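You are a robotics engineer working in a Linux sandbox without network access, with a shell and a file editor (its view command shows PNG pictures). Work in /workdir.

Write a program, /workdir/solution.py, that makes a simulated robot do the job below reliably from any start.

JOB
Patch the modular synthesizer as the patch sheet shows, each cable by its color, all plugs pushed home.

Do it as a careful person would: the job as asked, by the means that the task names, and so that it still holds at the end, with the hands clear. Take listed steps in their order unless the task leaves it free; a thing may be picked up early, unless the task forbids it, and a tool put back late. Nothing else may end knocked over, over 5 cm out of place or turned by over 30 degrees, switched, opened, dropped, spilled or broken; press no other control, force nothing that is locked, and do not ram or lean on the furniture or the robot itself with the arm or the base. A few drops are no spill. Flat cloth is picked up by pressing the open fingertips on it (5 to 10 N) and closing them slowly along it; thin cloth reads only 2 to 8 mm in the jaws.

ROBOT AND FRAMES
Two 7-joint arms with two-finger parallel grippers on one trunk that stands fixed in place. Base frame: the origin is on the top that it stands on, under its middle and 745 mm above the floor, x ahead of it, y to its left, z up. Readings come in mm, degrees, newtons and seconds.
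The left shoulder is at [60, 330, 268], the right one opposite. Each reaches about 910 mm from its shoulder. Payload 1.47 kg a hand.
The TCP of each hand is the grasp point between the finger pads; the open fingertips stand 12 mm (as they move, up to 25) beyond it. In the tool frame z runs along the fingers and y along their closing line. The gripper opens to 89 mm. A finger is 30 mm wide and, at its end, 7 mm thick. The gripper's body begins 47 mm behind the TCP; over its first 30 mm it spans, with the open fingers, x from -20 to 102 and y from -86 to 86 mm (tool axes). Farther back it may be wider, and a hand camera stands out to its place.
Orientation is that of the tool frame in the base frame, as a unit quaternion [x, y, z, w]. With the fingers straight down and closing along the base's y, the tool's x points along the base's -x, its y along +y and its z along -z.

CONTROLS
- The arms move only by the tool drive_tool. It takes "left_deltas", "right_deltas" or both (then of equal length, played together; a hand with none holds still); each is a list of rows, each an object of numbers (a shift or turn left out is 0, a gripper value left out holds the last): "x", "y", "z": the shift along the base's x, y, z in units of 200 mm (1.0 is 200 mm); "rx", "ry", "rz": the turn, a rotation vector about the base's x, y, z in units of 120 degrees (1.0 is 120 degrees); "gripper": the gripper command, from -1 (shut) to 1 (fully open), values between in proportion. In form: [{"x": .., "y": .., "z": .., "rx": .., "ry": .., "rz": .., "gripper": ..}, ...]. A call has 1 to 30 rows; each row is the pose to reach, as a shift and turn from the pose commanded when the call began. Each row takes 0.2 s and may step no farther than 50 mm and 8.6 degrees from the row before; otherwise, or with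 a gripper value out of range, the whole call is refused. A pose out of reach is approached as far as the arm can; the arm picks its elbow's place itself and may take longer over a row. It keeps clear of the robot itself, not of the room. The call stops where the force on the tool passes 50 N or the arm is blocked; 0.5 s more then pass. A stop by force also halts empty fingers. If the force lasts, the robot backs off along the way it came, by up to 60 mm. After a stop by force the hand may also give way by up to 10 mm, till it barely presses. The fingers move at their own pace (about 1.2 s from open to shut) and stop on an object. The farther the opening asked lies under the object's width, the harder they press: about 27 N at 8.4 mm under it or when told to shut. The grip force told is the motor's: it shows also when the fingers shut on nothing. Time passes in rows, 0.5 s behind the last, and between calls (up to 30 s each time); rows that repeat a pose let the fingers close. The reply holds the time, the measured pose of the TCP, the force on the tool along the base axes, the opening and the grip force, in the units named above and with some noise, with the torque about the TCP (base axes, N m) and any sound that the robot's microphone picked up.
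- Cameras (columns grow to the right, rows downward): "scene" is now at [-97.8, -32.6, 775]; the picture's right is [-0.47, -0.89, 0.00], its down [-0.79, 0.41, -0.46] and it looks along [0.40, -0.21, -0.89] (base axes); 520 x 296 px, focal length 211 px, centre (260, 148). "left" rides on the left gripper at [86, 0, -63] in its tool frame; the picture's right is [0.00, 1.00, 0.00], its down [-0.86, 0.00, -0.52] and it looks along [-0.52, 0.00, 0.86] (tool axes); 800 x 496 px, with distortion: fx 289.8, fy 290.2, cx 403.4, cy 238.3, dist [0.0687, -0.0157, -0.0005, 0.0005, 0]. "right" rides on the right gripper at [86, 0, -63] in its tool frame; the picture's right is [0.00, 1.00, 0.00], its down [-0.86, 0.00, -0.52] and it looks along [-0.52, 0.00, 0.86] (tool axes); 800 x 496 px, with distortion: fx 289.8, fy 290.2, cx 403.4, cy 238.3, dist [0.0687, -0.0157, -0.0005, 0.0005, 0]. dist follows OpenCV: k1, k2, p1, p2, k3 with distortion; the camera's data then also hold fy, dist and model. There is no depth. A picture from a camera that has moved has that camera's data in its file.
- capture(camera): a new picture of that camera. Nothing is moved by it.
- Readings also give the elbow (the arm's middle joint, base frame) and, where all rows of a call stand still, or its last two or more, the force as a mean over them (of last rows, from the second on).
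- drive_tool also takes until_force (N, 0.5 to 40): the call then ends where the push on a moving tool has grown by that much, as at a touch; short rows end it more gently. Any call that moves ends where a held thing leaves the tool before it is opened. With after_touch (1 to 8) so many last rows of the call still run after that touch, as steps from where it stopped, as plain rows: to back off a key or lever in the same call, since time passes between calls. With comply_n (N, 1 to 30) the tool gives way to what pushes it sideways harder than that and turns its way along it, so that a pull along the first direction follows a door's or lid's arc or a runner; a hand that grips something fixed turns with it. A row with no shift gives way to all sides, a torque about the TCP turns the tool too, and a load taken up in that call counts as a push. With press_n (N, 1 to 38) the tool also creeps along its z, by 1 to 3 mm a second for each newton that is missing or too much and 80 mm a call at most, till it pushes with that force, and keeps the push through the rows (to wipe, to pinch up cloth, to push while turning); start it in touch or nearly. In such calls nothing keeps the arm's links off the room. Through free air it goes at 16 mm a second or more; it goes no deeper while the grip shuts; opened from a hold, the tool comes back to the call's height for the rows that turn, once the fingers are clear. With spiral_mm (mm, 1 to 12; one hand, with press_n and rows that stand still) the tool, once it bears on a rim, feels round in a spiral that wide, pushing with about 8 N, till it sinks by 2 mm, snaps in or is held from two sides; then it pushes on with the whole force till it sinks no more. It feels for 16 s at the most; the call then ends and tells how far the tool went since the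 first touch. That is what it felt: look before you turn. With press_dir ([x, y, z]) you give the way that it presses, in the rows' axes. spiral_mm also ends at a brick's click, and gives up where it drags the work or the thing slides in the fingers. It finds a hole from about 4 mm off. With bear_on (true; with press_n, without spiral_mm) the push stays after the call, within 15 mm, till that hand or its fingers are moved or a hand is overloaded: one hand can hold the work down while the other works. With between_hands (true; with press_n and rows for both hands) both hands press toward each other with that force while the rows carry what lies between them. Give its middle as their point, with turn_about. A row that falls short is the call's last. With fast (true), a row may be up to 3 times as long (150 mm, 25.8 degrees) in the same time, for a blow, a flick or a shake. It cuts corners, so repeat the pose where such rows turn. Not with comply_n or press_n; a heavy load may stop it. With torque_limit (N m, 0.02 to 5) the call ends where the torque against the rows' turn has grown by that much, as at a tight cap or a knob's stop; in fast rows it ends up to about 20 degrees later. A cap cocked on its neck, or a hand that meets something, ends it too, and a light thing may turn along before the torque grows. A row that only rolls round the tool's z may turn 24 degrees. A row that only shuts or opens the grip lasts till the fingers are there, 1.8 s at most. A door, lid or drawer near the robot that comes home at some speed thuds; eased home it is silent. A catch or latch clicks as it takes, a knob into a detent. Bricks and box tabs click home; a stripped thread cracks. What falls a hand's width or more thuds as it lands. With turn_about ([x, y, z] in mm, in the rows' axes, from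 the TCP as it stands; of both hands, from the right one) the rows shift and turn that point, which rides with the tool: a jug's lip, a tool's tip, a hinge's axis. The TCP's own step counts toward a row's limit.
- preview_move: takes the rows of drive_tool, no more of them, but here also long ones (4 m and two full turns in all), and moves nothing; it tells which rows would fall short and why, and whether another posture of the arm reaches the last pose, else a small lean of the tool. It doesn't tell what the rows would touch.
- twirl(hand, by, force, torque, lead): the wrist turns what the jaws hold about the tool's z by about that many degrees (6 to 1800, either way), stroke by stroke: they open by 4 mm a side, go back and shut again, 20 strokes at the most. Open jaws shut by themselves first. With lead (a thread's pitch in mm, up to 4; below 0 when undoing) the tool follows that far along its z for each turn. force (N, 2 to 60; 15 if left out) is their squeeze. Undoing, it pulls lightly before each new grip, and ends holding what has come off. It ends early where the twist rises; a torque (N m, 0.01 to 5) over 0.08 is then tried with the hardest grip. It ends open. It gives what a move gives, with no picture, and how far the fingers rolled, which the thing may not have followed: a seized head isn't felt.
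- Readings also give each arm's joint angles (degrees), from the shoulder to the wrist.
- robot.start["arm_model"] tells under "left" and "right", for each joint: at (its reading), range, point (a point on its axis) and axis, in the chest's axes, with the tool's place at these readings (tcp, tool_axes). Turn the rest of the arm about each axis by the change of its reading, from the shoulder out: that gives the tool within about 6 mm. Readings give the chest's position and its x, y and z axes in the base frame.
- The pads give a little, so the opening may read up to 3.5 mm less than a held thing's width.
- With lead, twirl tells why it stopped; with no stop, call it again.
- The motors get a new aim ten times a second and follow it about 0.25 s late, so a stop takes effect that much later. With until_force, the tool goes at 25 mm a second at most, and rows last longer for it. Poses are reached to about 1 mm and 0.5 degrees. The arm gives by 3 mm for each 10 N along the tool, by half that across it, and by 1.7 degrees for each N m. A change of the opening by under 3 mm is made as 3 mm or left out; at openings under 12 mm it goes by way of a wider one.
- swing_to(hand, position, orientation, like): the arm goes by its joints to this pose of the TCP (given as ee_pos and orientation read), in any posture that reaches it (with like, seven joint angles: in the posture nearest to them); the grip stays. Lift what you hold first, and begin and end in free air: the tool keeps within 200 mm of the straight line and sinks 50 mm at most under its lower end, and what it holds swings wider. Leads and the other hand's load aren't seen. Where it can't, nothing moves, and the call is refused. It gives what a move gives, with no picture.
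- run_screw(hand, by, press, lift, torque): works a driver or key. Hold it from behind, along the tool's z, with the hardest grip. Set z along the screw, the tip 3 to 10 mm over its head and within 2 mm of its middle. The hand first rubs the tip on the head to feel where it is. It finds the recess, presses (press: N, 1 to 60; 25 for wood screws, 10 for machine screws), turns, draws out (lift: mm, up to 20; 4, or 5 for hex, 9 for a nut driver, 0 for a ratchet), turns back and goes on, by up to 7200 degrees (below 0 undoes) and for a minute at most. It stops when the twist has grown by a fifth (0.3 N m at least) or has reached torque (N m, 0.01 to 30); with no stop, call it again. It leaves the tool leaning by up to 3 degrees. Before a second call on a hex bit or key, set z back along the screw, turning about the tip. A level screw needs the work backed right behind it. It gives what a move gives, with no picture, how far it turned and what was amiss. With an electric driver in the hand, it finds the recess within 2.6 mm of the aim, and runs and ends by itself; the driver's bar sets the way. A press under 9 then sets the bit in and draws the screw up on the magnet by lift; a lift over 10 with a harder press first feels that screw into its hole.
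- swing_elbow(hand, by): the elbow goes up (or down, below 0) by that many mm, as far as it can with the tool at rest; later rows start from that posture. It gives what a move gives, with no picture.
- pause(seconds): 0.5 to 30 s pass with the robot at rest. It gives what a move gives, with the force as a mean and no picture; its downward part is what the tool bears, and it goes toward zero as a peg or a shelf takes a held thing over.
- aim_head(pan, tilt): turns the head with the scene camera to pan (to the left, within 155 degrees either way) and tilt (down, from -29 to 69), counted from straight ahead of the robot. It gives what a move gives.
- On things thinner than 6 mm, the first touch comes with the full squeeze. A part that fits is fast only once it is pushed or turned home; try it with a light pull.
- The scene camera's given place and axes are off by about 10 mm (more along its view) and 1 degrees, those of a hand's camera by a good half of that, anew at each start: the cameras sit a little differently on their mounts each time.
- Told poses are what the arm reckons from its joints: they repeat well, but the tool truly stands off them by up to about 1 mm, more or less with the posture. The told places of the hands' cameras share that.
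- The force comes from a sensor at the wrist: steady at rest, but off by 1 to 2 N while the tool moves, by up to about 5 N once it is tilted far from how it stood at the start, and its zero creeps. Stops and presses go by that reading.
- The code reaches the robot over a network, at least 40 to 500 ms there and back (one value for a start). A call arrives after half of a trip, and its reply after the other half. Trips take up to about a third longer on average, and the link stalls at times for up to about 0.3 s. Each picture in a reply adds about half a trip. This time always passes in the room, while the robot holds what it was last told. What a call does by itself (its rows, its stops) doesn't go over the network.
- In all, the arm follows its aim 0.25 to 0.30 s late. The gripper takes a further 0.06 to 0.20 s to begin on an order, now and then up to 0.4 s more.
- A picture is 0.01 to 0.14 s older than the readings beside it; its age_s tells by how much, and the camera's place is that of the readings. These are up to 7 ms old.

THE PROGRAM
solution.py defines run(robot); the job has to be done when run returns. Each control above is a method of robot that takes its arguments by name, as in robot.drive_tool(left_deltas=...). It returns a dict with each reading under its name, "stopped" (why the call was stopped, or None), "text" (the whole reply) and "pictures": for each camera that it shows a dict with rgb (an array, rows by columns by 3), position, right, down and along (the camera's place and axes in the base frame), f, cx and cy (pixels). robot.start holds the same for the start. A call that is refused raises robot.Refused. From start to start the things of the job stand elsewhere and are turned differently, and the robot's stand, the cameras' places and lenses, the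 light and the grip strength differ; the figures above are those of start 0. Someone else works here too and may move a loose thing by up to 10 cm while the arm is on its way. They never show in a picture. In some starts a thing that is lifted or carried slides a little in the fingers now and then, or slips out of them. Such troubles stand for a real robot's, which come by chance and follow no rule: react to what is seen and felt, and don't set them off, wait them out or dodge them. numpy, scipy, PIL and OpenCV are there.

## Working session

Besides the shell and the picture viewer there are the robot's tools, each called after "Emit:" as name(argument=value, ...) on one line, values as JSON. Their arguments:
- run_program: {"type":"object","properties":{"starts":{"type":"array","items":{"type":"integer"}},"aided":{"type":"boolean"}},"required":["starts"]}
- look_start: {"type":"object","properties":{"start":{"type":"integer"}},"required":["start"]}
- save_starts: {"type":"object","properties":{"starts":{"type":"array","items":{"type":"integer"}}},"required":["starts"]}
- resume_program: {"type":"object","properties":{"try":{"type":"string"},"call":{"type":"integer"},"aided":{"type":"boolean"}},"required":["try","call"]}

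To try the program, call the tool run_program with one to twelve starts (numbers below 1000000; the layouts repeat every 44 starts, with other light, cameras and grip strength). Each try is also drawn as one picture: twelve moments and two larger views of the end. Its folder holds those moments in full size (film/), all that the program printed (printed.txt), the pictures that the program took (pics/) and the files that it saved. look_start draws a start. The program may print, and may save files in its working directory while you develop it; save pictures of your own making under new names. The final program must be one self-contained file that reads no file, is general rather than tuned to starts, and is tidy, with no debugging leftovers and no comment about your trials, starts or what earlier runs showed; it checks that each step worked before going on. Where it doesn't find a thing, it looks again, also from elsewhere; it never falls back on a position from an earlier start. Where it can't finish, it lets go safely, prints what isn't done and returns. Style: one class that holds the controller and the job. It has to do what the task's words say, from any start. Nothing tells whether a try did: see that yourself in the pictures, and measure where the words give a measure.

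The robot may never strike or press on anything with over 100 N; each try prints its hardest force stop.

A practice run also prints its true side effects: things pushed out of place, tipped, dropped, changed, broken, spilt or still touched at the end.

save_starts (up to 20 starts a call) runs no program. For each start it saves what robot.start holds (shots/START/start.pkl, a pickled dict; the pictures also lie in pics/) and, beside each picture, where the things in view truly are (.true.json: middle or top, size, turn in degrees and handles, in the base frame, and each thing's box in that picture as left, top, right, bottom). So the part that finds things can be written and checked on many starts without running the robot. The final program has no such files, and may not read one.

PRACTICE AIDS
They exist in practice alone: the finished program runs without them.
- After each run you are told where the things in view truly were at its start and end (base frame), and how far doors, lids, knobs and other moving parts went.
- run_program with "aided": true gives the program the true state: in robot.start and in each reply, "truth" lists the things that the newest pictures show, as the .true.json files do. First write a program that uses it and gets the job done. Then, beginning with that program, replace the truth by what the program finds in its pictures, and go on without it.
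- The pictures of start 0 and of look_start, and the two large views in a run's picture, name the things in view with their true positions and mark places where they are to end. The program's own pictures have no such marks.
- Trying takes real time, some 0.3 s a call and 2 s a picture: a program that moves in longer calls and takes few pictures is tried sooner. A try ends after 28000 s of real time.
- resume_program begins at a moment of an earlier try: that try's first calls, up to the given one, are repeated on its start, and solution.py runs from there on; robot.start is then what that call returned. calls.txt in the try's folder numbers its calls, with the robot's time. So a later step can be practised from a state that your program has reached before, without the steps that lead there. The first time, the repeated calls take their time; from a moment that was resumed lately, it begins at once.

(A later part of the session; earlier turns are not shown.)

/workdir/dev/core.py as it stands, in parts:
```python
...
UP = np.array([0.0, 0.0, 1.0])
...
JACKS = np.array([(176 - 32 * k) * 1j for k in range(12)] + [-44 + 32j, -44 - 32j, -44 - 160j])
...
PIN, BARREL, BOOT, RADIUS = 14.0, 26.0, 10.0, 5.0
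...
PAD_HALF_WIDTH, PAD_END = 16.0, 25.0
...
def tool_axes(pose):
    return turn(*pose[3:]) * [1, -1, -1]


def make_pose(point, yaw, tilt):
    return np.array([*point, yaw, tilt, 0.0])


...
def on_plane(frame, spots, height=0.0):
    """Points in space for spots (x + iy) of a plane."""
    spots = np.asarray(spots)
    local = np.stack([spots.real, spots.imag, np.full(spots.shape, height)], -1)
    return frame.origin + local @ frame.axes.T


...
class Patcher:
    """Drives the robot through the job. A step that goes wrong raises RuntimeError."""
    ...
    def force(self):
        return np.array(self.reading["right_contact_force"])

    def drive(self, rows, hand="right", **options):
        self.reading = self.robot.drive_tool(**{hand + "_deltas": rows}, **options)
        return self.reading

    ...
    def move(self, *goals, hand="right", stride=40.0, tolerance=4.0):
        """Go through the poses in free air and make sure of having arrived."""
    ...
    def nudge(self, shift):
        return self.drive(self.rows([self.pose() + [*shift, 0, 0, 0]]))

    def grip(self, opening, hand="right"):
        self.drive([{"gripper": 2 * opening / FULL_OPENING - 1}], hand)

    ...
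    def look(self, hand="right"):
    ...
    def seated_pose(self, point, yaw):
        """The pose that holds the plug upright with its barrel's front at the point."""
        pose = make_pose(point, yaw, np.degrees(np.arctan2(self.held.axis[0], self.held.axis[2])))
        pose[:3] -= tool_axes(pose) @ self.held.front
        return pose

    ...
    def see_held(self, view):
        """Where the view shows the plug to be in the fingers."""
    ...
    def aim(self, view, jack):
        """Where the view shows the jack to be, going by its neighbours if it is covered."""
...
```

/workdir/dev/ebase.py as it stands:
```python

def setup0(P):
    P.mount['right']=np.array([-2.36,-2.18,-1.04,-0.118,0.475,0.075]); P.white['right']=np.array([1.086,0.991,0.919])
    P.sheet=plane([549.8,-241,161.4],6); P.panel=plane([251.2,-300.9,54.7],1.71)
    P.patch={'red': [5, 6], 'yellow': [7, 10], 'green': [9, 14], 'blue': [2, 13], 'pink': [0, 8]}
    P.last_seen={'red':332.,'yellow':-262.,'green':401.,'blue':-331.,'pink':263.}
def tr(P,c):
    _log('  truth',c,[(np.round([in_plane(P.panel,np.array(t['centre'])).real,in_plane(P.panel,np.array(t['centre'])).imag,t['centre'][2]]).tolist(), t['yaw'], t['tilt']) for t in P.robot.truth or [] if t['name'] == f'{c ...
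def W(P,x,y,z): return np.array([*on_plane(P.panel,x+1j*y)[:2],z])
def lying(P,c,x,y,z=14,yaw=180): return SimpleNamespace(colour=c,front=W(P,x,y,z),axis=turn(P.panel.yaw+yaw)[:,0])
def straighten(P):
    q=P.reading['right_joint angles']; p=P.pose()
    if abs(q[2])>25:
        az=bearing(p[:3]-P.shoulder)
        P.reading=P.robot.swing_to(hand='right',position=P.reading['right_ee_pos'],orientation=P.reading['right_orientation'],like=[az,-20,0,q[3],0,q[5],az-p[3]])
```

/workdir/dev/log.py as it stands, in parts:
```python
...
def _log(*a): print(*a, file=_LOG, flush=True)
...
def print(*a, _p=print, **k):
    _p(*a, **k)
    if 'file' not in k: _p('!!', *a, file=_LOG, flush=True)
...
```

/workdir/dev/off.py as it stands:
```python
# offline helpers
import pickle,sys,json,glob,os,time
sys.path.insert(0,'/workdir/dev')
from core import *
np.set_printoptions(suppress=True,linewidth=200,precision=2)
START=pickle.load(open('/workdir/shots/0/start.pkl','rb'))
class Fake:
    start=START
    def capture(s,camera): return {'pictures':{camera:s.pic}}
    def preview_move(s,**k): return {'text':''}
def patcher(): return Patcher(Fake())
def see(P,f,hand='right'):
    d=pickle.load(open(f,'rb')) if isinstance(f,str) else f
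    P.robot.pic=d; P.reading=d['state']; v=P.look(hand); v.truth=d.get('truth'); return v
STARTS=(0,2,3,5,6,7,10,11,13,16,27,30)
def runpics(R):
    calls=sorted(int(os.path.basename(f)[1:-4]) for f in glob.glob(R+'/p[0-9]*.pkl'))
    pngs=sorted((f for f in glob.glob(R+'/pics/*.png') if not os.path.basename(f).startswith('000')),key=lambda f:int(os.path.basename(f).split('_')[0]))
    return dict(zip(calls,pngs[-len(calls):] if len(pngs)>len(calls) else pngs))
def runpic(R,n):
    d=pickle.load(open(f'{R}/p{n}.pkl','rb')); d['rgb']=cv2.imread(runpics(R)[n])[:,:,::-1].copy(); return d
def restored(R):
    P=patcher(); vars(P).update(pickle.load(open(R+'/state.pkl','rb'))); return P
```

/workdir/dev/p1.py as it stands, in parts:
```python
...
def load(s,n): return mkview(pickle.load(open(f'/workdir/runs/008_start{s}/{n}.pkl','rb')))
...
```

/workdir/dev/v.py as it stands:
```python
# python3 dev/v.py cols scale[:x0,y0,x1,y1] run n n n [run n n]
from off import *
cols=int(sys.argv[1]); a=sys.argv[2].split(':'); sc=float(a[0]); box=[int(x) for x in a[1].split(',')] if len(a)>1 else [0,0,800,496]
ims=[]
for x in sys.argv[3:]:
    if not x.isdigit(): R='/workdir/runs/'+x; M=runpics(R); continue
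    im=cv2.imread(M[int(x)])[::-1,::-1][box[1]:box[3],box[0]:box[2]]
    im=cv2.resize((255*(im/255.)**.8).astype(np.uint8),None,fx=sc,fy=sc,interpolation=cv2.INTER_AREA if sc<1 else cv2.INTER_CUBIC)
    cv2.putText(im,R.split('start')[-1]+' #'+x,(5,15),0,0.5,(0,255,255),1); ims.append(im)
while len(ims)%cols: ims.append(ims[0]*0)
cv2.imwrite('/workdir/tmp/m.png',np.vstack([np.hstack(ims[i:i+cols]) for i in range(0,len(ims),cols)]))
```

Emit:
resume_program(try="runs/010_start0", call=6, aided=true)

```text
start 0: the program ran to its end; ended at 76 s after 41 calls; force stops 0; side effects: ms pink cable a is still touched; picture: runs/011_start0/film.png
truly, at the start (base frame, mm): red synth cable middle [294.0, 29.0, 11.0]; yellow synth cable middle [311.0, -563.0, 11.0]; yellow synth plug middle [201.0, -549.0, 14.0], turned -88.0 degrees; yellow synth plug middle [202.0, -583.0, 14.0], turned -88.0 degrees; green synth cable middle [292.0, 97.0, 11.0]; green synth plug middle [182.0, 111.0, 14.0], turned -88.0 degrees; blue synth cable middle [312.0, -631.0, 11.0]; blue synth plug middle [203.0, -617.0, 14.0], turned -88.0 degrees; blue synth plug middle [204.0, -651.0, 14.0], turned -88.0 degrees; pink synth cable middle [296.0, -39.0, 11.0]; patch sheet middle [563.0, -238.0, 133.0], turned -84.0 degrees; synth kit board middle [282.0, -269.0, 5.0], turned -88.0 degrees
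truly, at the end (base frame, mm): red synth cable middle [294.0, 29.0, 11.0]; red synth plug middle [184.0, 43.0, 14.0], turned -88.0 degrees; red synth plug middle [185.0, 9.0, 14.0], turned -88.0 degrees; yellow synth cable middle [311.0, -563.0, 11.0]; green synth cable middle [292.0, 97.0, 11.0]; green synth plug middle [182.0, 111.0, 14.0], turned -88.0 degrees; green synth plug middle [183.0, 77.0, 14.0], turned -88.0 degrees; blue synth cable middle [312.0, -631.0, 11.0]; pink synth cable middle [289.0, -113.0, 82.0]; pink synth plug middle [254.0, -124.0, 125.0], turned 80.0 degrees; pink synth plug middle [232.0, -40.0, 15.0], turned 68.0 degrees; synth kit board middle [282.0, -269.0, 5.0], turned -88.0 degrees; modular synthesizer middle [258.0, -302.0, 38.0], turned -88.0 degrees; yellow band t-shirt middle [312.0, 308.0, 35.0], its own corners (two of the hem, then the upper outer ends) [[354.0, 334.0, 1.0], [314.0, 297.0, 1.0], [199.0, 335.0, 1.0], [282.0, 344.0, 1.0]], the middle of its top edge [280.0, 329.0, 59.0], 16% lying open; patch sheet middle [563.0, -238.0, 133.0], turned -84.0 degrees
```

```bash
cd /workdir && cut -c1-200 runs/011_start0/log.txt; python3 dev/v.py 4 1.0:220,0,620,440 011_start0 $(grep 'PIC.*left' runs/011_start0/log.txt | awk '{print substr($1,2)}')
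```

```text
   #1 t18 l22 [329.7 342.6 342.2] [54.9 40.7  0.2] F [-0.4  0.9 -0.9] o 88.7 q [-24, -15, 1, 116, 22, 113, 34]   
   #2 t20 l5 [330.1 329.5 330.6] [89.9 50.3 -0.1] F [ 0.1  0.7 -0.4] o 88.7 q [-34, -27, -3, 134, 39, 104, 53]   
   #3 t25 r22 [ 265.3 -375.5  229.7] [-90.   -0.2  -0.1] F [ 0.3 -0.2 -0.1] o 88.7 q [-34, -59, 16, 158, 14, 80, 62]   
   #4 t29 r19 [287.9 -20.5 215.1] [-0.1  0.2 -0.1] F [-0.1 -0.2  0.1] o 88.7 q [1, -23, 48, 134, 19, 64, 38]   
> take ({colour=pink front=[176.9 -24.   14. ] axis=[-1.0, -0.03, 0.0]}, (0, -60, 35.00))
   #5 t31 r1 [287.9 -20.7 215. ] [-0.1  0.2 -0. ] F [ 0.  -0.2  0.6] o 32.5 q [1, -23, 48, 134, 19, 63, 38]   
   #6 t36 r22 [265.  -22.6 230.5] [145.7  -0.   -0.1] F [ 0.1 -0.1  0.1] o 32.5 q [31, -21, 23, 136, 9, 64, -97]   
   #7 t40 r16 [211.7 -22.5  69.6] [-178.6  -60.2    0.5] F [ 0.1 -0.5  0.1] o 32.5 q [33, 29, 9, 119, 30, 85, -157]   
   #8 PIC 1 right
   #9 t41 r1 [211.9 -22.7  69.9] [-178.7  -59.9    0.4] F [ 0.1 -0.3  0.2] o 24.5 q [33, 29, 9, 119, 30, 85, -157]   
   #10 t42 r2 [211.3 -22.9  44.2] [-179.1  -60.     0.6] F [ 0.3 -0.2  0.2] o 24.5 q [32, 32, 9, 119, 30, 82, -158]   
   #11 t45 r10 [211.8 -22.6  34.6] [-179.2  -59.9    0.5] F [ 0.3 -0.2  0.2] o 24.5 q [32, 34, 9, 118, 30, 81, -158] {'until_force': 3.0} stopped in row 9 (right hand): the force on the tool changed b
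   #12 t46 r1 [211.6 -22.8  35.7] [-179.1  -59.9    0.6] F [ 0.4 -0.4  0.4] o 24.5 q [32, 34, 9, 118, 30, 81, -158]   
   #13 t47 r1 [211.2 -22.8  35.5] [-178.6  -59.9   -0.2] F [ 0.5 -0.5  0.2] o 9.5 q [32, 34, 9, 118, 30, 81, -159]   
   #14 t49 r3 [211.3 -23.2  65.2] [-178.6  -59.9   -0.2] F [ 0.4 -0.3  0. ] o 9.5 q [32, 29, 10, 119, 30, 84, -157]   
  held {colour=pink front=[-1.8 -0.  41.3] axis=[0.502, -0.0, 0.865]}
   #15 t50 r6 [242.8 -22.  200.7] [-178.4  -60.3    0. ] F [ 0.4  0.  -0.2] o 9.5 q [27, 18, 11, 110, 30, 103, -150]   
   #16 PIC 2 left
  truth pink [([-26.0, 279.0, 179.0], -86.0, 90), ([-57.0, 239.0, 14.0], -87.0, 90)]
   #17 t53 r6 [243.1 -30.9 329.4] [-178.4  -29.9   -0.1] F [ 0.2 -0.3  0.1] o 9.5 q [29, -9, 13, 110, 21, 101, -139]   
   #18 PIC 3 left
  truth pink [([-11.0, 270.0, 298.0], -92.0, 60), ([-62.0, 237.0, 25.0], 52.0, 51)]
   #19 t55 r6 [262.7 -30.4 470.8] [-178.4    0.1    0.1] F [-0.2 -0.2 -0.1] o 9.5 q [31, -17, 19, 93, 6, 104, -131]   
   #20 PIC 4 left
  truth pink [([26.0, 269.0, 438.0], -97.0, 30), ([-17.0, 243.0, 144.0], 73.0, 23)]
   #21 t60 r22 [263.9 -30.7 469. ] [22.   0.1  0. ] F [ 0.1  0.  -0.2] o 9.5 q [5, -22, 36, 93, 13, 105, 20]   
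   #22 t61 r3 [263.  -30.1 470.7] [-0.2  0.   0. ] F [-0.1 -0.3  0.1] o 9.5 q [1, -23, 39, 92, 14, 105, 41]   
   #23 PIC 5 left
  truth pink [([14.0, 271.0, 438.0], 82.0, 31), ([-23.0, 256.0, 126.0], -97.0, 5)]
   #24 PIC 6 right
   #25 PIC 7 left
  truth pink [([14.0, 271.0, 438.0], 82.0, 31), ([-24.0, 261.0, 126.0], -97.0, 5)]
   #26 t63 r5 [263.2 -30.2 470.4] [ 0.1 29.9  0.3] F [ 0.2  0.2 -0.1] o 9.5 q [0, 0, 40, 78, 23, 123, 50]   
   #27 PIC 8 left
  truth pink [([-1.0, 271.0, 445.0], 80.0, 2), ([-32.0, 272.0, 145.0], -99.0, 2)]
   #28 t65 r4 [262.8 -30.8 469. ] [ 0.1 -0.1 -0.2] F [ 0.  -0.1  0. ] o 9.5 q [1, -23, 38, 93, 14, 105, 41]   
   #29 PIC 9 left
  truth pink [([14.0, 270.0, 437.0], 83.0, 31), ([-32.0, 275.0, 124.0], -97.0, 1)]
   #30 t67 r6 [262.4 -25.1 390.3] [-0.3 -0.1  0.1] F [0.2 0.1 0.1] o 9.5 q [4, -28, 38, 110, 17, 93, 39]   
   #31 PIC 10 left
  truth pink [([13.0, 276.0, 358.0], 82.0, 31), ([-30.0, 279.0, 45.0], -98.0, 1)]
   #32 PIC 11 right
   #33 t69 r5 [303.6 -24.2 330.1] [0.1 0.  0. ] F [ 0.  -0.1  0.2] o 9.5 q [2, -24, 40, 117, 15, 82, 37]   
   #34 PIC 12 left
  truth pink [([54.0, 275.0, 297.0], 82.0, 31), ([-25.0, 267.0, 30.0], -107.0, 32)]
   #35 t71 r6 [353.5 -22.4 259.7] [0.1 0.  0. ] F [0.3 0.  0.1] o 9.5 q [-1, -14, 44, 122, 10, 68, 38]   
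   #36 PIC 13 left
  truth pink [([104.0, 276.0, 227.0], 82.0, 31), ([-10.0, 265.0, 16.0], -99.0, 78)]
   #37 t73 r5 [352.7 -43.  190.1] [ 0.1  0.  -0.1] F [0.2 0.  0. ] o 9.5 q [-1, -12, 44, 133, 10, 56, 36]   
   #38 PIC 14 left
  truth pink [([103.0, 256.0, 157.0], 82.0, 31), ([-10.0, 264.0, 15.0], -60.0, 84)]
   #39 t75 r8 [ 276.  -124.4  150.4] [-0.1 30.1 -0. ] F [ 0.6 -0.3 -0.1] o 9.5 q [-3, -8, 34, 137, 19, 77, 21]   
   #40 PIC 15 left
  truth pink [([8.0, 177.0, 125.0], 80.0, 2), ([-11.0, 261.0, 15.0], 68.0, 84)]
   #41 PIC 16 right
  truth pink [([8.0, 177.0, 125.0], 80.0, 2), ([-11.0, 261.0, 15.0], 68.0, 84)]
```

View /workdir/tmp/m.png

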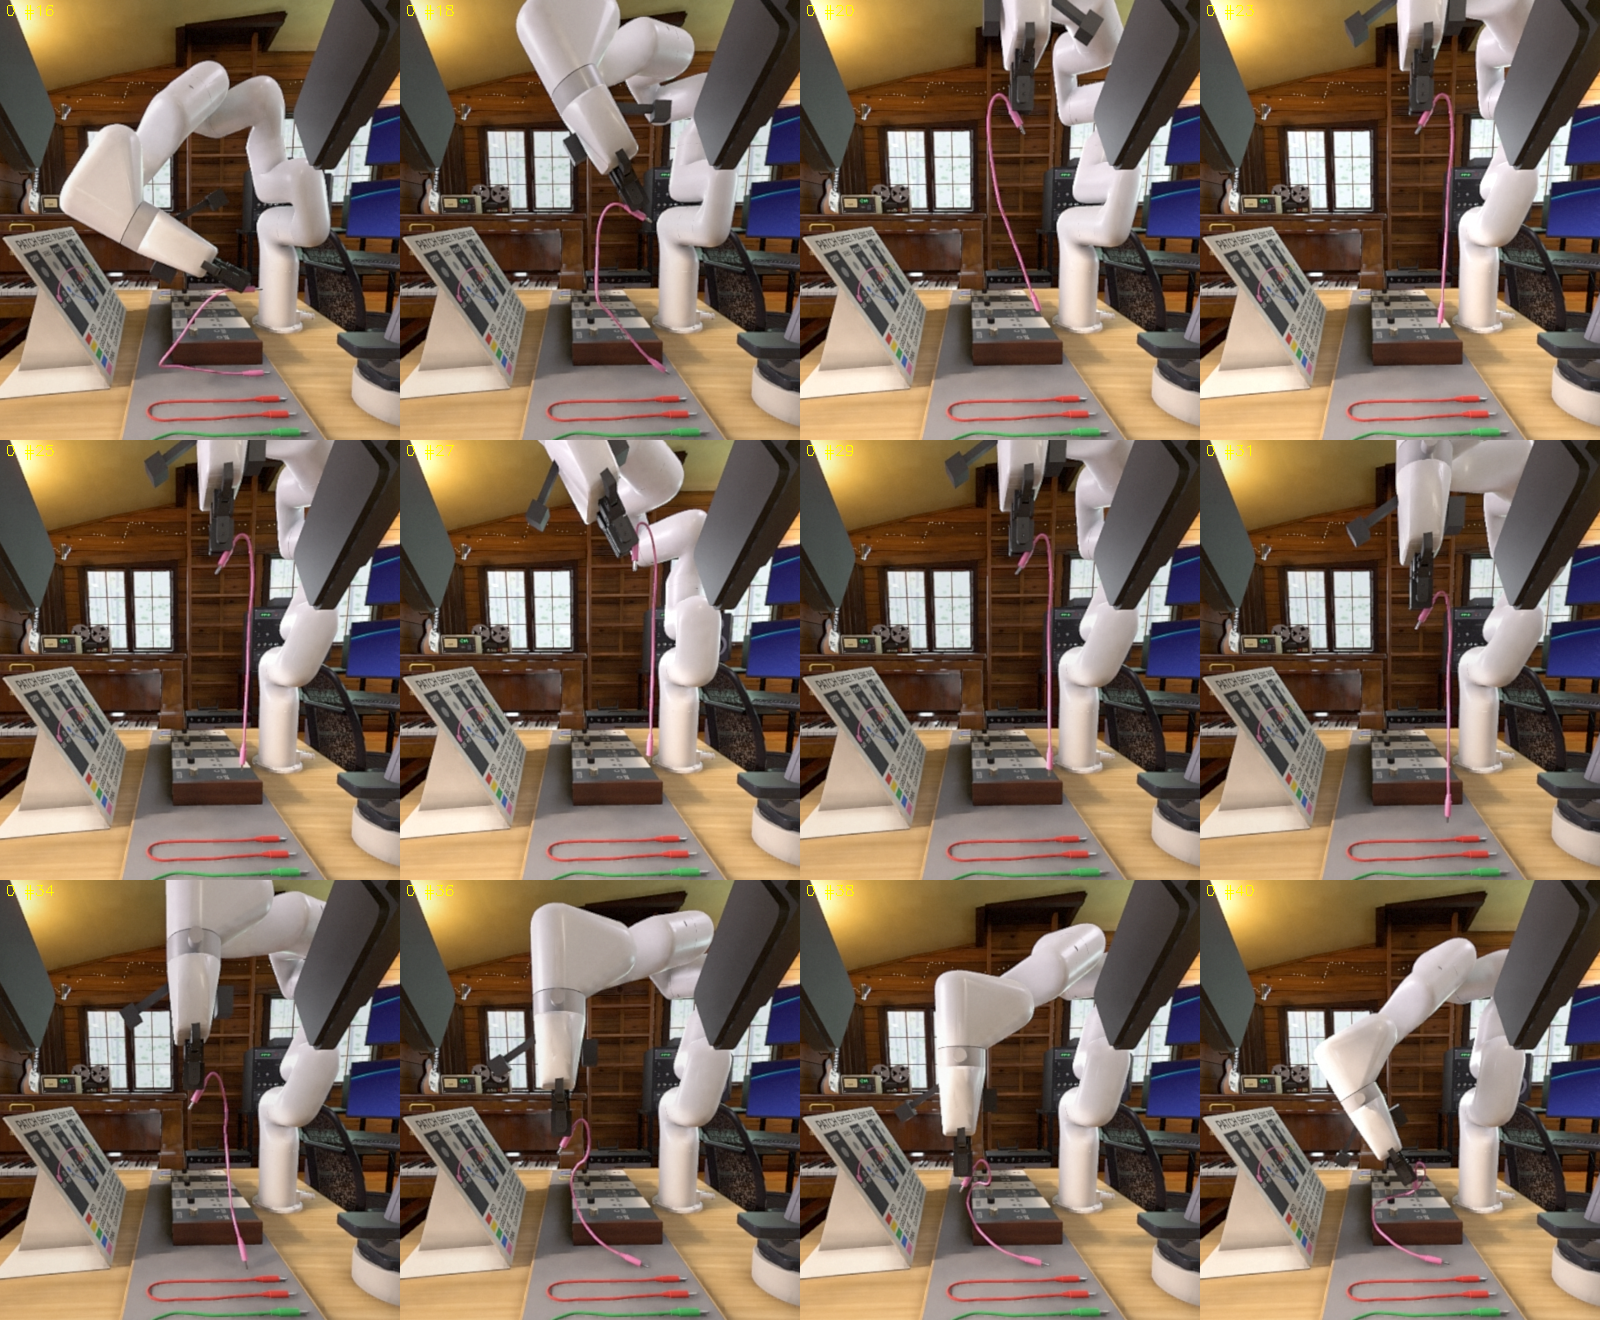

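```bash
cd /workdir && for r in 226,246 560,580 672,699; do sed -n ${r}p runs/010_start0/log.txt | sed -e 's/ q \[[^]]*\]//' | cut -c1-190; echo; done; python3 - <<'E'
import pickle
S=pickle.load(open('/workdir/shots/0/start.pkl','rb'))
for k,v in S['arm_model']['right'].items(): print(k,v)
E
```

```text
< see_held {colour=blue front=[-1.5 -0.  41.7] axis=[0.504, 0.0, 0.864] quality=0.97798365 change=[-0.1  1.7 -0.  -0.   0. ]}
  truth [([173.0, -585.0, 14.0], 12.0, 90), ([209.0, -334.0, 101.0], 82.0, 1)]
< aim [ 207.8 -334.2   54.7]
   #202 t322 r2 [ 229.5 -333.1  108.5] [ 1.9 30.3 -0.3] F [-0.1 -0.1  0.1] o 9.2   
   #203 t323 r1 [ 230.3 -333.9  107.6] [ 1.6 30.   0.3] F [-0.1  0.   0. ] o 9.2   
   #204 t325 r10 [ 230.6 -334.3  103.8] [ 1.8 30.4  0.4] F [ 0.1  0.  -0.1] o 9.2 {'until_force': 6.0} stopped in row 7 (right hand): the force on the tool changed by as much as was asked; t
   #205 PIC 35 right
   #206 t329 r3 [ 230.9 -334.9   94.9] [ 2.  32.9  0.2] F [-1.  -0.1  1.6] o 9.2 {'press_n': 10, 'press_dir': [0, 0, -1], 'spiral_mm': 4} stopped in row 3 (right hand): it sank and bears aga
   #207 t330 r1 [ 231.1 -334.9   94.7] [ 1.9 33.1  0.2] F [-2.3 -0.2  6.8] o 9.2   
   #208 t331 r1 [ 231.4 -334.9   94.5] [ 1.9 33.5  0.2] F [-3.1 -0.3 13.5] o 9.2   
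   #209 t332 r1 [ 231.5 -335.1   93.8] [ 1.7 33.6  0. ] F [-3.4 -1.2 16.9] o 9.2   
   #210 t332 r1 [ 231.5 -335.3   92.8] [ 1.7 33.6  0. ] F [-3.4  0.2 20.7] o 9.2   
   #211 t333 r1 [ 231.7 -335.2   91.1] [ 1.7 33.7  0.2] F [-4.2 -0.5 22. ] o 9.2   
   #212 t334 r1 [ 231.3 -335.5   87.7] [ 1.8 33.5  0.1] F [-2.4 -1.  17.7] o 9.2   snap
   #213 t335 r1 [ 231.1 -335.3   86. ] [ 1.9 33.6  0.2] F [-2.9  1.5 19.6] o 9.2   
   #214 t336 r1 [ 230.8 -335.4   86.3] [ 1.7 33.   0.2] F [-0.6  1.   7.7] o 9.2   
   #215 t338 r1 [ 230.8 -335.4   86.4] [ 1.7 33.   0.2] F [-0.2 -0.1  0.2] o 24.5   
   #216 t339 r5 [ 240.1 -334.7  146.2] [ 1.8 32.8  0.2] F [0.2 0.  0.1] o 24.5   
   #217 PIC 36 right
< plug_in (True, {colour=blue front=[ 207.8 -334.6   54.3] axis=[-0.0, 0.006, -1.0] views=1 quality=0.97624 change=[ 0.4 -0.3 -0.   0.3 -0. ]})
  truth [([173.0, -585.0, 14.0], 11.0, 90), ([208.0, -336.0, 65.0], 82.0, 2)]

   #516 PIC 78 right
< see_held {colour=yellow front=[-0.8 -0.  43.4] axis=[0.5, 0.0, 0.866] quality=0.7792063 change=[ 1.6  1.3  0.  -0.1 -0. ]}
  truth [([197.0, -536.0, 22.0], -139.0, 62), ([256.0, -445.0, 101.0], 81.0, 1)]
< aim [ 254.8 -444.6   54.7]
   #517 t733 r2 [ 277.6 -443.8  110.4] [ 1.7 29.9 -0. ] F [-0.1 -0.1  0.6] o 9.5   
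   #518 t734 r1 [ 277.2 -444.6  108.1] [ 1.7 29.9 -0. ] F [-0.2  0.1  0.4] o 9.5   
   #519 t737 r9 [ 278.1 -443.7  104.6] [ 1.7 29.9 -0. ] F [-0.3  0.2  1.4] o 9.5 {'until_force': 6.0} stopped in row 9 (right hand): the force on the tool changed by as much as was asked; th
   #520 PIC 79 right
   #521 t748 r3 [ 275.6 -446.1   93.6] [ 2.3 32.1 -0.2] F [-0.3 -0.4  1.4] o 9.5 {'press_n': 10, 'press_dir': [0, 0, -1], 'spiral_mm': 4} stopped in row 3 (right hand): it sank and bears aga
   #522 t749 r1 [ 275.8 -446.2   93.5] [ 2.2 32.2 -0.1] F [-1.4  0.3  6.5] o 9.5   
   #523 t750 r1 [ 276.4 -446.1   93. ] [ 2.2 32.4 -0.1] F [-1.9  1.1 10.6] o 9.5   
   #524 t750 r1 [ 276.8 -446.    92. ] [ 2.2 32.4 -0.2] F [-1.8  0.2 13.4] o 9.5   
   #525 t751 r1 [ 276.8 -446.1   90.6] [ 2.2 32.4 -0.1] F [-2.1  2.5 14.6] o 9.5   
   #526 t752 r1 [ 276.6 -446.2   88.4] [ 2.2 32.4 -0.1] F [-2.   2.8 14.8] o 9.5   snap
   #527 t753 r1 [ 276.8 -446.1   87.6] [ 2.1 32.5 -0.2] F [-1.1  2.2 18.3] o 9.5   
   #528 t754 r1 [ 276.4 -446.    87.8] [ 2.2 32.1 -0.2] F [0.8 1.3 9.3] o 9.5   
   #529 t755 r1 [ 276.4 -446.    87.9] [ 2.2 32.1 -0.2] F [-0.5  0.   0.8] o 24.5   
   #530 t757 r5 [ 285.4 -445.5  146.7] [ 2.2 31.9 -0.2] F [-0.9  0.2  0.5] o 24.5   
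   #531 PIC 80 right
< plug_in (True, {colour=yellow front=[ 254.8 -445.    54.6] axis=[-0.0, 0.009, -1.0] views=1 quality=0.839112 change=[ 0.1 -0.4 -0.   0.5 -0. ]})
  truth [([197.0, -536.0, 22.0], -153.0, 62), ([254.0, -447.0, 65.0], 82.0, 1)]

   #581 PIC 96 right
< see_held {colour=pink front=[-1.6 -0.  42.3] axis=[0.498, -0.0, 0.867] quality=0.95805377 change=[ 0.7  1.5 -0.   0.8 -0. ]}
  truth [([247.0, -125.0, 100.0], 82.0, 2), ([183.0, -73.0, 22.0], -16.0, 61)]
< aim [ 245.9 -124.8   54.7]
   #582 t831 r2 [ 269.1 -123.9  108.9] [ 1.6 29.8  0.1] F [-0.4  0.1  0.3] o 9.5   
   #583 t832 r1 [ 267.6 -124.5  107.6] [ 1.7 29.8 -0. ] F [-0.7 -0.1  0.3] o 9.5   
   #584 t834 r10 [ 268.7 -124.4  104.2] [ 1.7 30.1 -0.1] F [-0.3  0.3  0.5] o 9.5 {'until_force': 6.0} stopped in row 7 (right hand): the force on the tool changed by as much as was asked; t
   #585 PIC 97 right
   #586 t839 r3 [ 269.1 -126.1   94.9] [ 1.9 31.7 -0.2] F [-0.3  0.2  1.9] o 9.2 {'press_n': 10, 'press_dir': [0, 0, -1], 'spiral_mm': 4} stopped in row 3 (right hand): it sank and bears aga
   #587 t840 r1 [ 269.2 -126.1   94.7] [ 1.9 31.9 -0.2] F [-1.5 -0.6  7.7] o 9.2   
   #588 t841 r1 [ 269.5 -125.8   94.4] [ 1.9 32.3 -0.2] F [-2.9 -1.1 14.1] o 9.2   
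   #589 t842 r1 [ 269.7 -125.8   93.9] [ 1.8 32.4 -0.1] F [-3.  -0.3 17.4] o 9.2   
   #590 t842 r1 [ 269.7 -125.6   93.2] [ 1.9 32.5 -0. ] F [-4.1 -0.4 20.7] o 9.2   
   #591 t843 r1 [ 269.2 -125.    91.2] [ 1.8 32.5 -0.1] F [-3.1 -0.9 20.4] o 9.5   
   #592 t844 r1 [ 269.5 -125.    89.7] [ 1.9 32.6 -0.2] F [-3.4 -1.1 22.2] o 9.5   
   #593 t845 r1 [ 269.7 -125.2   87.9] [ 1.9 32.4 -0. ] F [-2.1 -0.5 22.1] o 9.5   
   #594 t846 r1 [ 269.6 -125.4   85.5] [ 1.9 32.4 -0. ] F [-2.  -0.1 21.6] o 9.5   
   #595 t847 r1 [ 269.8 -125.2   84.1] [ 1.9 32.5 -0. ] F [-2.2 -0.2 23. ] o 9.5   
   #596 t848 r1 [ 269.9 -125.1   83. ] [ 1.9 32.4 -0. ] F [-1.2 -1.6 25. ] o 9.5   
   #597 t848 r1 [ 270.  -125.    82.9] [ 2.  32.4 -0.1] F [-3.7 -4.8 33.4] o 9.5   
   #598 t849 r1 [ 270.1 -125.    82.9] [ 2.  32.4 -0. ] F [-4.5 -2.2 38.6] o 9.5   
   #599 t850 r1 [ 270.2 -124.9   82.9] [ 2.2 32.5  0. ] F [-6.5 -3.9 46.7] o 9.5   
   #600 t851 r1 [ 270.  -125.3   83.3] [ 1.9 32.2 -0.1] F [ 0.3  0.3 19.1] o 9.5   
   #601 t853 r1 [ 269.8 -125.7   83.9] [ 1.9 32.2 -0.2] F [-0.6 -2.   0.6] o 24.5   
   #602 t855 r5 [ 277.  -126.7  139.4] [ 2.1 31.4  0.1] F [-0.6  0.   0.5] o 24.5   
   #603 PIC 98 right
< plug_in (False, {colour=pink front=[ 245.8 -124.7   57.2] axis=[0.0, -0.001, -1.0] views=1 quality=0.8821613 change=[-2.5  0.1 -0.  -0.   0. ]})
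  truth [([246.0, -126.0, 68.0], 83.0, 2), ([180.0, -72.0, 24.0], 34.0, 56)]

at [-87.14, -14.46, -1.43, 108.13, -0.34, 86.33, 91.51]
range [[-175.0, 175.0], [-116.0, 118.0], [-175.0, 175.0], [-3.0, 181.0], [-175.0, 175.0], [-95.0, 178.0], [-175.0, 175.0]]
point [[60.0, -330.0, 0.0], [60.0, -330.0, 0.0], [56.4, -256.9, 283.7], [57.6, -307.7, 296.9], [66.1, -654.4, 352.3], [66.1, -654.4, 352.3], [68.1, -730.4, 255.3]]
axis [[0.0, 0.0, 1.0], [0.9988, 0.0499, 0.0], [-0.0125, 0.2494, 0.9683], [0.9997, 0.0257, 0.0062], [0.026, -0.9976, -0.064], [0.9997, 0.026, 0.0004], [0.0003, 0.0, -1.0]]
slides [False, False, False, False, False, False, False]
tcp [68.2, -730.4, 105.5]
tool_axes [[-1.0, 0.0004, -0.0004], [0.0004, 1.0, 0.0], [0.0003, 0.0, -1.0]]
```

```bash
cd /workdir && cat > dev/e8.py <<'E'
def exp(P):
    setup0(P); P.yaw['left']=90.; P.yaw['right']=0.
    c='pink'
    P.held=SimpleNamespace(colour=c,front=np.array([-1.8,0,41.3]),axis=np.array([.5,0,.866]))
    jack=0; yaw=P.panel.yaw
    point = on_plane(P.panel, JACKS[jack])
    P.move(P.seated_pose(point + (PIN + 22) * UP, yaw),stride=15)
    view=P.look(); P.held=P.see_held(view); point=P.aim(view,jack)
    P.move(P.seated_pose(point + (PIN + 3) * UP, yaw),stride=10)
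    r=P.drive([{}] * 3, press_n=10, press_dir=[0, 0, -1], spiral_mm=4); _log(r['text'][:400])
    P.look(); tr(P,c)
    def at(height,tilt,x=0):
        p=make_pose(point+height*UP,yaw,tilt); p[:3]-=tool_axes(p)@[x,0,PAD_END]; return p
    def push(n=10):
        for _ in range(n):
            r=P.nudge([0,0,-2.])
            if P.force()[2]>38 or r['stopped']: break
        P.nudge(0.25*P.force()[2]*UP)
        P.look('left'); tr(P,c)
    for name,h,tilt in (('deep',16,20),('boot',34,20),('boot',31,30),('deep',12,5),('boot',31,5)):
        _log('==',name,h,tilt)
        P.grip(17); P.move(at(h,tilt),stride=8,tolerance=10); P.look(); tr(P,c); P.grip(0); push(7 if name=='deep' else 10)
    _log('== pull')
    P.grip(17); P.move(at(12,20),stride=8,tolerance=10); P.grip(0)
    for _ in range(8): P.nudge([0,0,2.])
    P.look(); tr(P,c)
Patcher.run=exp
E
cat dev/core.py dev/log.py dev/ebase.py dev/e8.py > solution.py; tail -3 runs/011_start0/calls.txt | cut -c1-200
```

```text
45 75.4 s drive_tool
46 75.5 s capture
47 75.7 s capture
```

Emit:
resume_program(try="runs/011_start0", call=45, aided=true)

```text
start 0: the program ran to its end; ended at 163 s after 89 calls; force stops 0; side effects: ms pink cable a is still touched; ms pink cable is still touched; picture: runs/012_start0/film.png
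truly, at the start (base frame, mm): red synth cable middle [294.0, 29.0, 11.0]; yellow synth cable middle [311.0, -563.0, 11.0]; yellow synth plug middle [201.0, -549.0, 14.0], turned -88.0 degrees; yellow synth plug middle [202.0, -583.0, 14.0], turned -88.0 degrees; green synth cable middle [292.0, 97.0, 11.0]; green synth plug middle [182.0, 111.0, 14.0], turned -88.0 degrees; blue synth cable middle [312.0, -631.0, 11.0]; blue synth plug middle [203.0, -617.0, 14.0], turned -88.0 degrees; blue synth plug middle [204.0, -651.0, 14.0], turned -88.0 degrees; pink synth cable middle [296.0, -39.0, 11.0]; patch sheet middle [563.0, -238.0, 133.0], turned -84.0 degrees; synth kit board middle [282.0, -269.0, 5.0], turned -88.0 degrees
truly, at the end (base frame, mm): red synth cable middle [294.0, 29.0, 11.0]; red synth plug middle [185.0, 43.0, 14.0], turned -89.0 degrees; red synth plug middle [186.0, 9.0, 14.0], turned -89.0 degrees; yellow synth cable middle [311.0, -563.0, 11.0]; green synth cable middle [292.0, 97.0, 11.0]; green synth plug middle [183.0, 111.0, 14.0], turned -89.0 degrees; green synth plug middle [184.0, 77.0, 14.0], turned -89.0 degrees; blue synth cable middle [313.0, -631.0, 11.0]; pink synth cable middle [290.0, -114.0, 65.0]; pink synth plug middle [245.0, -126.0, 80.0], turned 83.0 degrees; pink synth plug middle [231.0, -40.0, 15.0], turned 78.0 degrees; synth kit board middle [282.0, -268.0, 5.0], turned -88.0 degrees; modular synthesizer middle [258.0, -301.0, 38.0], turned -88.0 degrees; yellow band t-shirt middle [312.0, 308.0, 35.0], its own corners (two of the hem, then the upper outer ends) [[354.0, 334.0, 1.0], [314.0, 297.0, 1.0], [199.0, 335.0, 1.0], [282.0, 344.0, 1.0]], the middle of its top edge [280.0, 329.0, 59.0], 16% lying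 open; patch sheet middle [563.0, -238.0, 133.0], turned -84.0 degrees
```

```bash
cd /workdir; sed -e 's/ q \[[^]]*\]//' runs/012_start0/log.txt | cut -c1-170
```

```text
   #1 t76 r2 [ 268.2 -124.3  125. ] [ 1.6 30.3 -0.2] F [ 0.4 -0.3  0.3] o 9.5   
   #2 PIC 1 right
< see_held {colour=pink front=[-1.4 -0.  42. ] axis=[0.5, -0.0, 0.866] quality=0.95443577 change=[ 0.8  1.3 -0.   0.9 -0. ]}
  truth [([246.0, -125.0, 100.0], 82.0, 2), ([231.0, -40.0, 15.0], 71.0, 82)]
< aim [ 246.  -125.4   54.7]
   #3 t78 r2 [ 268.4 -124.4  108. ] [ 1.7 29.5  0.1] F [ 0.4  0.  -0.2] o 9.5   
   #4 t83 r3 [ 268.6 -126.4   95.1] [ 1.8 31.  -0.2] F [ 0.4 -0.1  1.5] o 9.5 {'press_n': 10, 'press_dir': [0, 0, -1], 'spiral_mm': 4} stopped in row 3 (right hand): it s
time_s: 83.4
left_ee_pos: [330.8, 329.6, 330.5]
left_orientation: [0.641, 0.639, -0.3, 0.3]
left_contact_force: [0.2, 0.8, -0.5]
left_mean force: [0.26, 0.71, -0.5]
left_ft_torque: [-0.13, 0.03, -0.02]
left_opening: 88.7
left_gripper_force: 0.1
left_joint angles: [-33.8, -26.9, -2.6, 134.4, 38.7, 103.6, 52.6]
left_elbow: [-12.9, 283.9, 552.8]
right_ee_pos: [268.6, -126.4, 95.1]
right_orientation: 
   #5 PIC 2 right
  truth pink [([-0.0, 174.0, 71.0], 82.0, 3), ([-12.0, 260.0, 15.0], 76.0, 82)]
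== deep 16 20
   #6 t85 r1 [ 268.6 -126.4   95.1] [ 1.8 31.  -0.2] F [0.3 0.1 0.2] o 17.7   
   #7 t86 r2 [ 254.8 -125.2   93.9] [ 2.  20.2  0.2] F [ 0.3 -0.3  0.1] o 17.7   
   #8 PIC 3 right
  truth pink [([-1.0, 174.0, 71.0], 82.0, 1), ([-12.0, 260.0, 15.0], 76.0, 82)]
   #9 t87 r1 [ 255.  -125.6   93.9] [ 2.  20.3  0.1] F [ 0.1 -1.9  0.6] o 9.5   
   #10 t88 r1 [ 255.2 -125.7   93.8] [ 2.  20.4  0.1] F [-1.6 -2.4  6.1] o 9.5   
   #11 t89 r1 [ 255.4 -125.6   93. ] [ 2.  20.5  0. ] F [-2.1 -2.6  8.5] o 9.5   
   #12 t90 r1 [ 255.3 -125.6   92. ] [ 2.  20.5 -0.1] F [-2.  -4.3 11.9] o 9.5   
   #13 t91 r1 [ 255.4 -125.6   90.7] [ 2.  20.5 -0.1] F [-2.  -4.8 13.2] o 9.5   
   #14 t92 r1 [ 255.3 -125.6   88.2] [ 2.  20.5 -0.1] F [-2.2 -5.  13.5] o 9.5   snap
   #15 t92 r1 [ 255.7 -125.7   87.8] [ 2.  20.6 -0.1] F [-3.2 -5.6 17.4] o 9.5   
   #16 t93 r1 [ 255.7 -125.7   87.7] [ 1.6 20.4 -0.3] F [-5.  -7.1 22.2] o 9.5   
   #17 t94 r1 [ 255.5 -125.8   87.9] [ 1.5 20.  -0.2] F [-0.6 -4.   6.7] o 9.5   
   #18 PIC 4 left
  truth pink [([-1.0, 175.0, 65.0], 82.0, 1), ([-12.0, 260.0, 15.0], 76.0, 83)]
== boot 34 20
   #19 t96 r1 [ 255.5 -125.7   87.9] [ 1.6 20.  -0.2] F [ 0.5 -0.1  0.5] o 17.7   
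   #20 t97 r4 [ 254.1 -124.3  109.8] [ 1.6 20.  -0.2] F [0.3 0.  0.1] o 17.7   
   #21 PIC 5 right
  truth pink [([-1.0, 175.0, 65.0], 82.0, 1), ([-12.0, 260.0, 15.0], 76.0, 83)]
   #22 t99 r1 [ 254.1 -124.8  110. ] [ 1.7 19.8  0.2] F [ 0.2 -2.5  0.2] o 6.0   
   #23 t100 r1 [ 254.2 -124.8  109.9] [ 1.8 19.9  0.2] F [-1.5 -2.5  5.6] o 6.0   
   #24 t101 r1 [ 254.5 -124.7  109.8] [ 1.9 20.   0.1] F [-2.6 -3.3  9. ] o 6.0   
   #25 t102 r1 [ 254.6 -124.6  109.7] [ 1.7 20.2 -0. ] F [-2.6 -5.8 14.6] o 6.0   
   #26 t102 r1 [ 254.6 -124.7  109.6] [ 1.9 20.3 -0. ] F [-4.3 -7.2 20.7] o 6.0   
   #27 t103 r1 [ 254.8 -124.7  109.5] [ 1.8 20.4 -0.1] F [-6.3 -8.3 27.1] o 6.0   
   #28 t104 r1 [ 255.3 -124.5  108.1] [ 1.8 20.4 -0.1] F [-6.2 -8.8 28.9] o 6.0   
   #29 t105 r1 [ 256.1 -124.7  106.3] [ 1.9 20.3 -0. ] F [-6.  -7.3 29.5] o 6.5   
   #30 t106 r1 [ 256.6 -124.7  104.6] [ 1.7 20.2 -0. ] F [-5.1 -8.3 30. ] o 6.8   
   #31 t107 r1 [ 257.1 -124.7  102.8] [ 1.7 20.3 -0. ] F [-4.9 -8.2 30.2] o 7.1   
   #32 t108 r1 [ 257.3 -124.5  101.8] [ 1.9 20.3 -0. ] F [ -4.7 -10.   33.9] o 7.7   
   #33 t108 r1 [ 256.5 -124.6  102.1] [ 1.7 19.6 -0. ] F [ 3.3 -5.1  7.3] o 7.7   
   #34 PIC 6 left
  truth pink [([-1.0, 175.0, 65.0], 82.0, 2), ([-12.0, 260.0, 15.0], 77.0, 82)]
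== boot 31 30
   #35 t110 r1 [ 256.4 -124.6  102.1] [ 1.7 19.6 -0. ] F [0.3 0.1 0. ] o 17.2   
   #36 t111 r2 [ 256.8 -125.2  103.7] [ 1.9 30.4  0.3] F [0.2 0.4 0.3] o 17.2   
   #37 PIC 7 right
  truth pink [([-1.0, 175.0, 65.0], 82.0, 1), ([-12.0, 260.0, 15.0], 77.0, 82)]
   #38 t113 r1 [ 256.7 -125.1  103.9] [ 1.7 30.4  0.2] F [0.5 0.1 0.4] o 7.1   
   #39 t114 r1 [ 257.  -125.   103.8] [ 1.7 30.7  0.1] F [-1.  -0.9  6.1] o 7.1   
   #40 t114 r1 [ 257.1 -124.8  103.7] [ 1.8 30.7  0. ] F [-1.2 -3.1 12.2] o 7.1   
   #41 t115 r1 [ 257.2 -124.9  103.6] [ 1.8 30.8  0.1] F [-2.2 -2.7 18.1] o 7.1   
   #42 t116 r1 [ 257.2 -124.7  103.8] [ 1.8 31.   0.1] F [-3.8 -3.5 24.4] o 7.1   
   #43 t117 r1 [ 257.6 -124.8  103.3] [ 1.8 31.   0.1] F [-4.8 -4.5 29.3] o 7.1   
   #44 t118 r1 [ 258.1 -125.   101.6] [ 1.7 31.1 -0. ] F [-4.3 -5.8 30.6] o 7.1   
   #45 t119 r1 [ 258.3 -124.9  101.1] [ 1.8 31.1  0. ] F [-5.4 -6.2 35.7] o 7.7   
   #46 t120 r1 [ 258.9 -124.8  100.7] [ 1.8 31.2 -0.1] F [-6.8 -6.4 40.5] o 7.7   
   #47 t120 r1 [ 258.2 -124.8  101.1] [ 1.6 30.4  0.1] F [ 1.8 -2.   7.3] o 7.7   
   #48 PIC 8 left
  truth pink [([0.0, 175.0, 65.0], 82.0, 2), ([-12.0, 260.0, 15.0], 77.0, 82)]
== deep 12 5
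   #49 t122 r1 [ 258.1 -124.9  101.2] [ 1.7 30.4  0.1] F [ 0.4 -0.1 -0.1] o 17.7   
   #50 t124 r4 [ 245.9 -125.8   88.4] [1.7 5.  0.1] F [0.2 0.1 0.3] o 17.7   
   #51 PIC 9 right
  truth pink [([0.0, 175.0, 65.0], 82.0, 1), ([-12.0, 260.0, 15.0], 77.0, 83)]
   #52 t130 r1 [ 245.7 -126.4   88.1] [ 1.7  5.2 -0.2] F [-0.2 -2.6  0.7] o 9.2   
   #53 t130 r1 [ 245.9 -126.2   88. ] [ 1.7  5.3 -0.2] F [-2.8 -4.1  6.6] o 9.2   
   #54 t131 r1 [ 246.1 -126.    87.8] [ 1.7  5.3 -0.2] F [-3.6 -4.9  9.7] o 9.2   
   #55 t132 r1 [ 246.  -126.2   87.1] [ 1.7  5.4 -0.3] F [-5.9 -6.2 15.1] o 9.2   
   #56 t133 r1 [ 246.1 -126.1   85.5] [ 1.7  5.4 -0.3] F [-5.9 -6.5 15. ] o 9.2   
   #57 t134 r1 [ 246.  -125.9   83.5] [ 1.7  5.4 -0.3] F [-6.  -7.  15.8] o 9.2   
   #58 t135 r1 [ 245.8 -125.9   82.6] [ 1.6  5.3 -0.4] F [-7.9 -8.  20.5] o 8.8   
   #59 t136 r1 [ 245.9 -125.8   82.4] [ 1.6  5.2 -0.5] F [-9.5 -8.8 24.9] o 9.2   
   #60 t137 r1 [ 245.8 -125.9   82.5] [ 1.6  5.1 -0.5] F [-3.  -4.2  7.5] o 8.8   
   #61 PIC 10 left
  truth pink [([0.0, 175.0, 65.0], 82.0, 1), ([-12.0, 260.0, 15.0], 78.0, 85)]
== boot 31 5
   #62 t139 r1 [ 246.1 -125.6   83.6] [ 1.7  5.4 -0.5] F [0.4 0.4 2.7] o 16.8   
   #63 t140 r4 [ 248.3 -125.6  107.7] [1.7 4.8 0.5] F [ 0.1  0.1 -0.2] o 16.8   
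   #64 PIC 11 right
  truth pink [([0.0, 175.0, 65.0], 83.0, 1), ([-12.0, 260.0, 15.0], 77.0, 83)]
   #65 t142 r1 [ 248.2 -125.6  107.5] [1.7 4.8 0.5] F [-0.1  0.2 -0.1] o 6.8   
   #66 t143 r1 [ 248.4 -125.5  107.4] [1.7 4.8 0.4] F [-1.4 -1.3  5. ] o 6.8   
   #67 t144 r1 [ 248.6 -125.3  107.3] [1.9 4.9 0.4] F [-3.4 -3.4 11. ] o 6.8   
   #68 t145 r1 [ 248.7 -125.2  107.2] [2.  5.  0.3] F [-5.7 -5.  16.8] o 6.8   
   #69 t146 r1 [ 248.6 -125.   107.2] [2.  5.  0.3] F [-6.6 -5.7 19.6] o 6.8   
   #70 t146 r1 [ 248.8 -124.9  107.2] [2.  5.  0.3] F [-8.6 -7.6 25.1] o 6.8   
   #71 t147 r1 [ 249.4 -124.8  106.3] [1.8 4.8 0.3] F [-6.8 -8.7 28. ] o 7.1   
   #72 t148 r1 [ 249.9 -124.7  104.9] [1.8 4.8 0.3] F [-7.1 -8.9 29.2] o 7.1   
   #73 t149 r1 [ 250.4 -124.5  103.8] [1.8 4.8 0.3] F [-7.5 -9.6 32.1] o 7.7   
   #74 t150 r1 [ 250.5 -124.4  103.6] [1.8 4.8 0.2] F [ -7.6 -12.   36.3] o 7.7   
   #75 t151 r1 [ 250.6 -124.3  103.4] [2.  4.8 0.1] F [ -9.4 -13.8  42.1] o 7.7   
   #76 t152 r1 [ 250.2 -124.5  103.5] [1.8 4.5 0.3] F [ 1.  -4.7 12.2] o 7.7   
   #77 PIC 12 left
  truth pink [([0.0, 176.0, 65.0], 83.0, 2), ([-12.0, 260.0, 15.0], 77.0, 83)]
== pull
   #78 t153 r1 [ 250.  -124.7  103.6] [2.  4.5 0.2] F [0.4 0.5 0. ] o 16.8   
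   #79 t155 r3 [ 253.6 -125.6   86. ] [ 1.3 20.4  0.6] F [-0.8  0.1  3.7] o 16.3   
   #80 t156 r1 [ 254.1 -125.6   85.9] [ 1.5 20.3  0.2] F [ 0.9 -1.3  3.2] o 9.5   
   #81 t157 r1 [ 253.9 -125.6   86. ] [ 1.5 20.   0.2] F [ 2.9 -1.1 -2.9] o 9.5   
   #82 t158 r1 [ 253.7 -125.7   86. ] [ 1.4 19.8  0.3] F [ 5.1  0.3 -9.6] o 9.5   
   #83 t159 r1 [ 252.7 -125.6   86.4] [ 1.4 19.9  0.3] F [  4.7   0.6 -11.3] o 9.5   
   #84 t160 r1 [ 252.  -125.8   87.9] [ 1.5 20.   0.2] F [  3.1   0.5 -12.7] o 9.5   
   #85 t160 r1 [ 252.1 -125.8   91.9] [ 1.5 20.   0.2] F [ 1.3 -2.1 -5.9] o 9.5   
   #86 t161 r1 [ 252.3 -125.6   94.7] [ 1.5 20.4  0.2] F [-2.  -1.5 -3.4] o 9.5   
   #87 t162 r1 [ 252.3 -125.6   97.8] [ 1.5 20.3  0.2] F [-1.7 -2.6 -1.3] o 9.5   pop
   #88 t163 r1 [ 252.7 -125.5  100.6] [ 1.6 20.2  0.3] F [ 0.3  0.  -0.1] o 9.5   
   #89 PIC 13 right
  truth pink [([-1.0, 175.0, 80.0], 83.0, 1), ([-12.0, 261.0, 15.0], 78.0, 85)]
```

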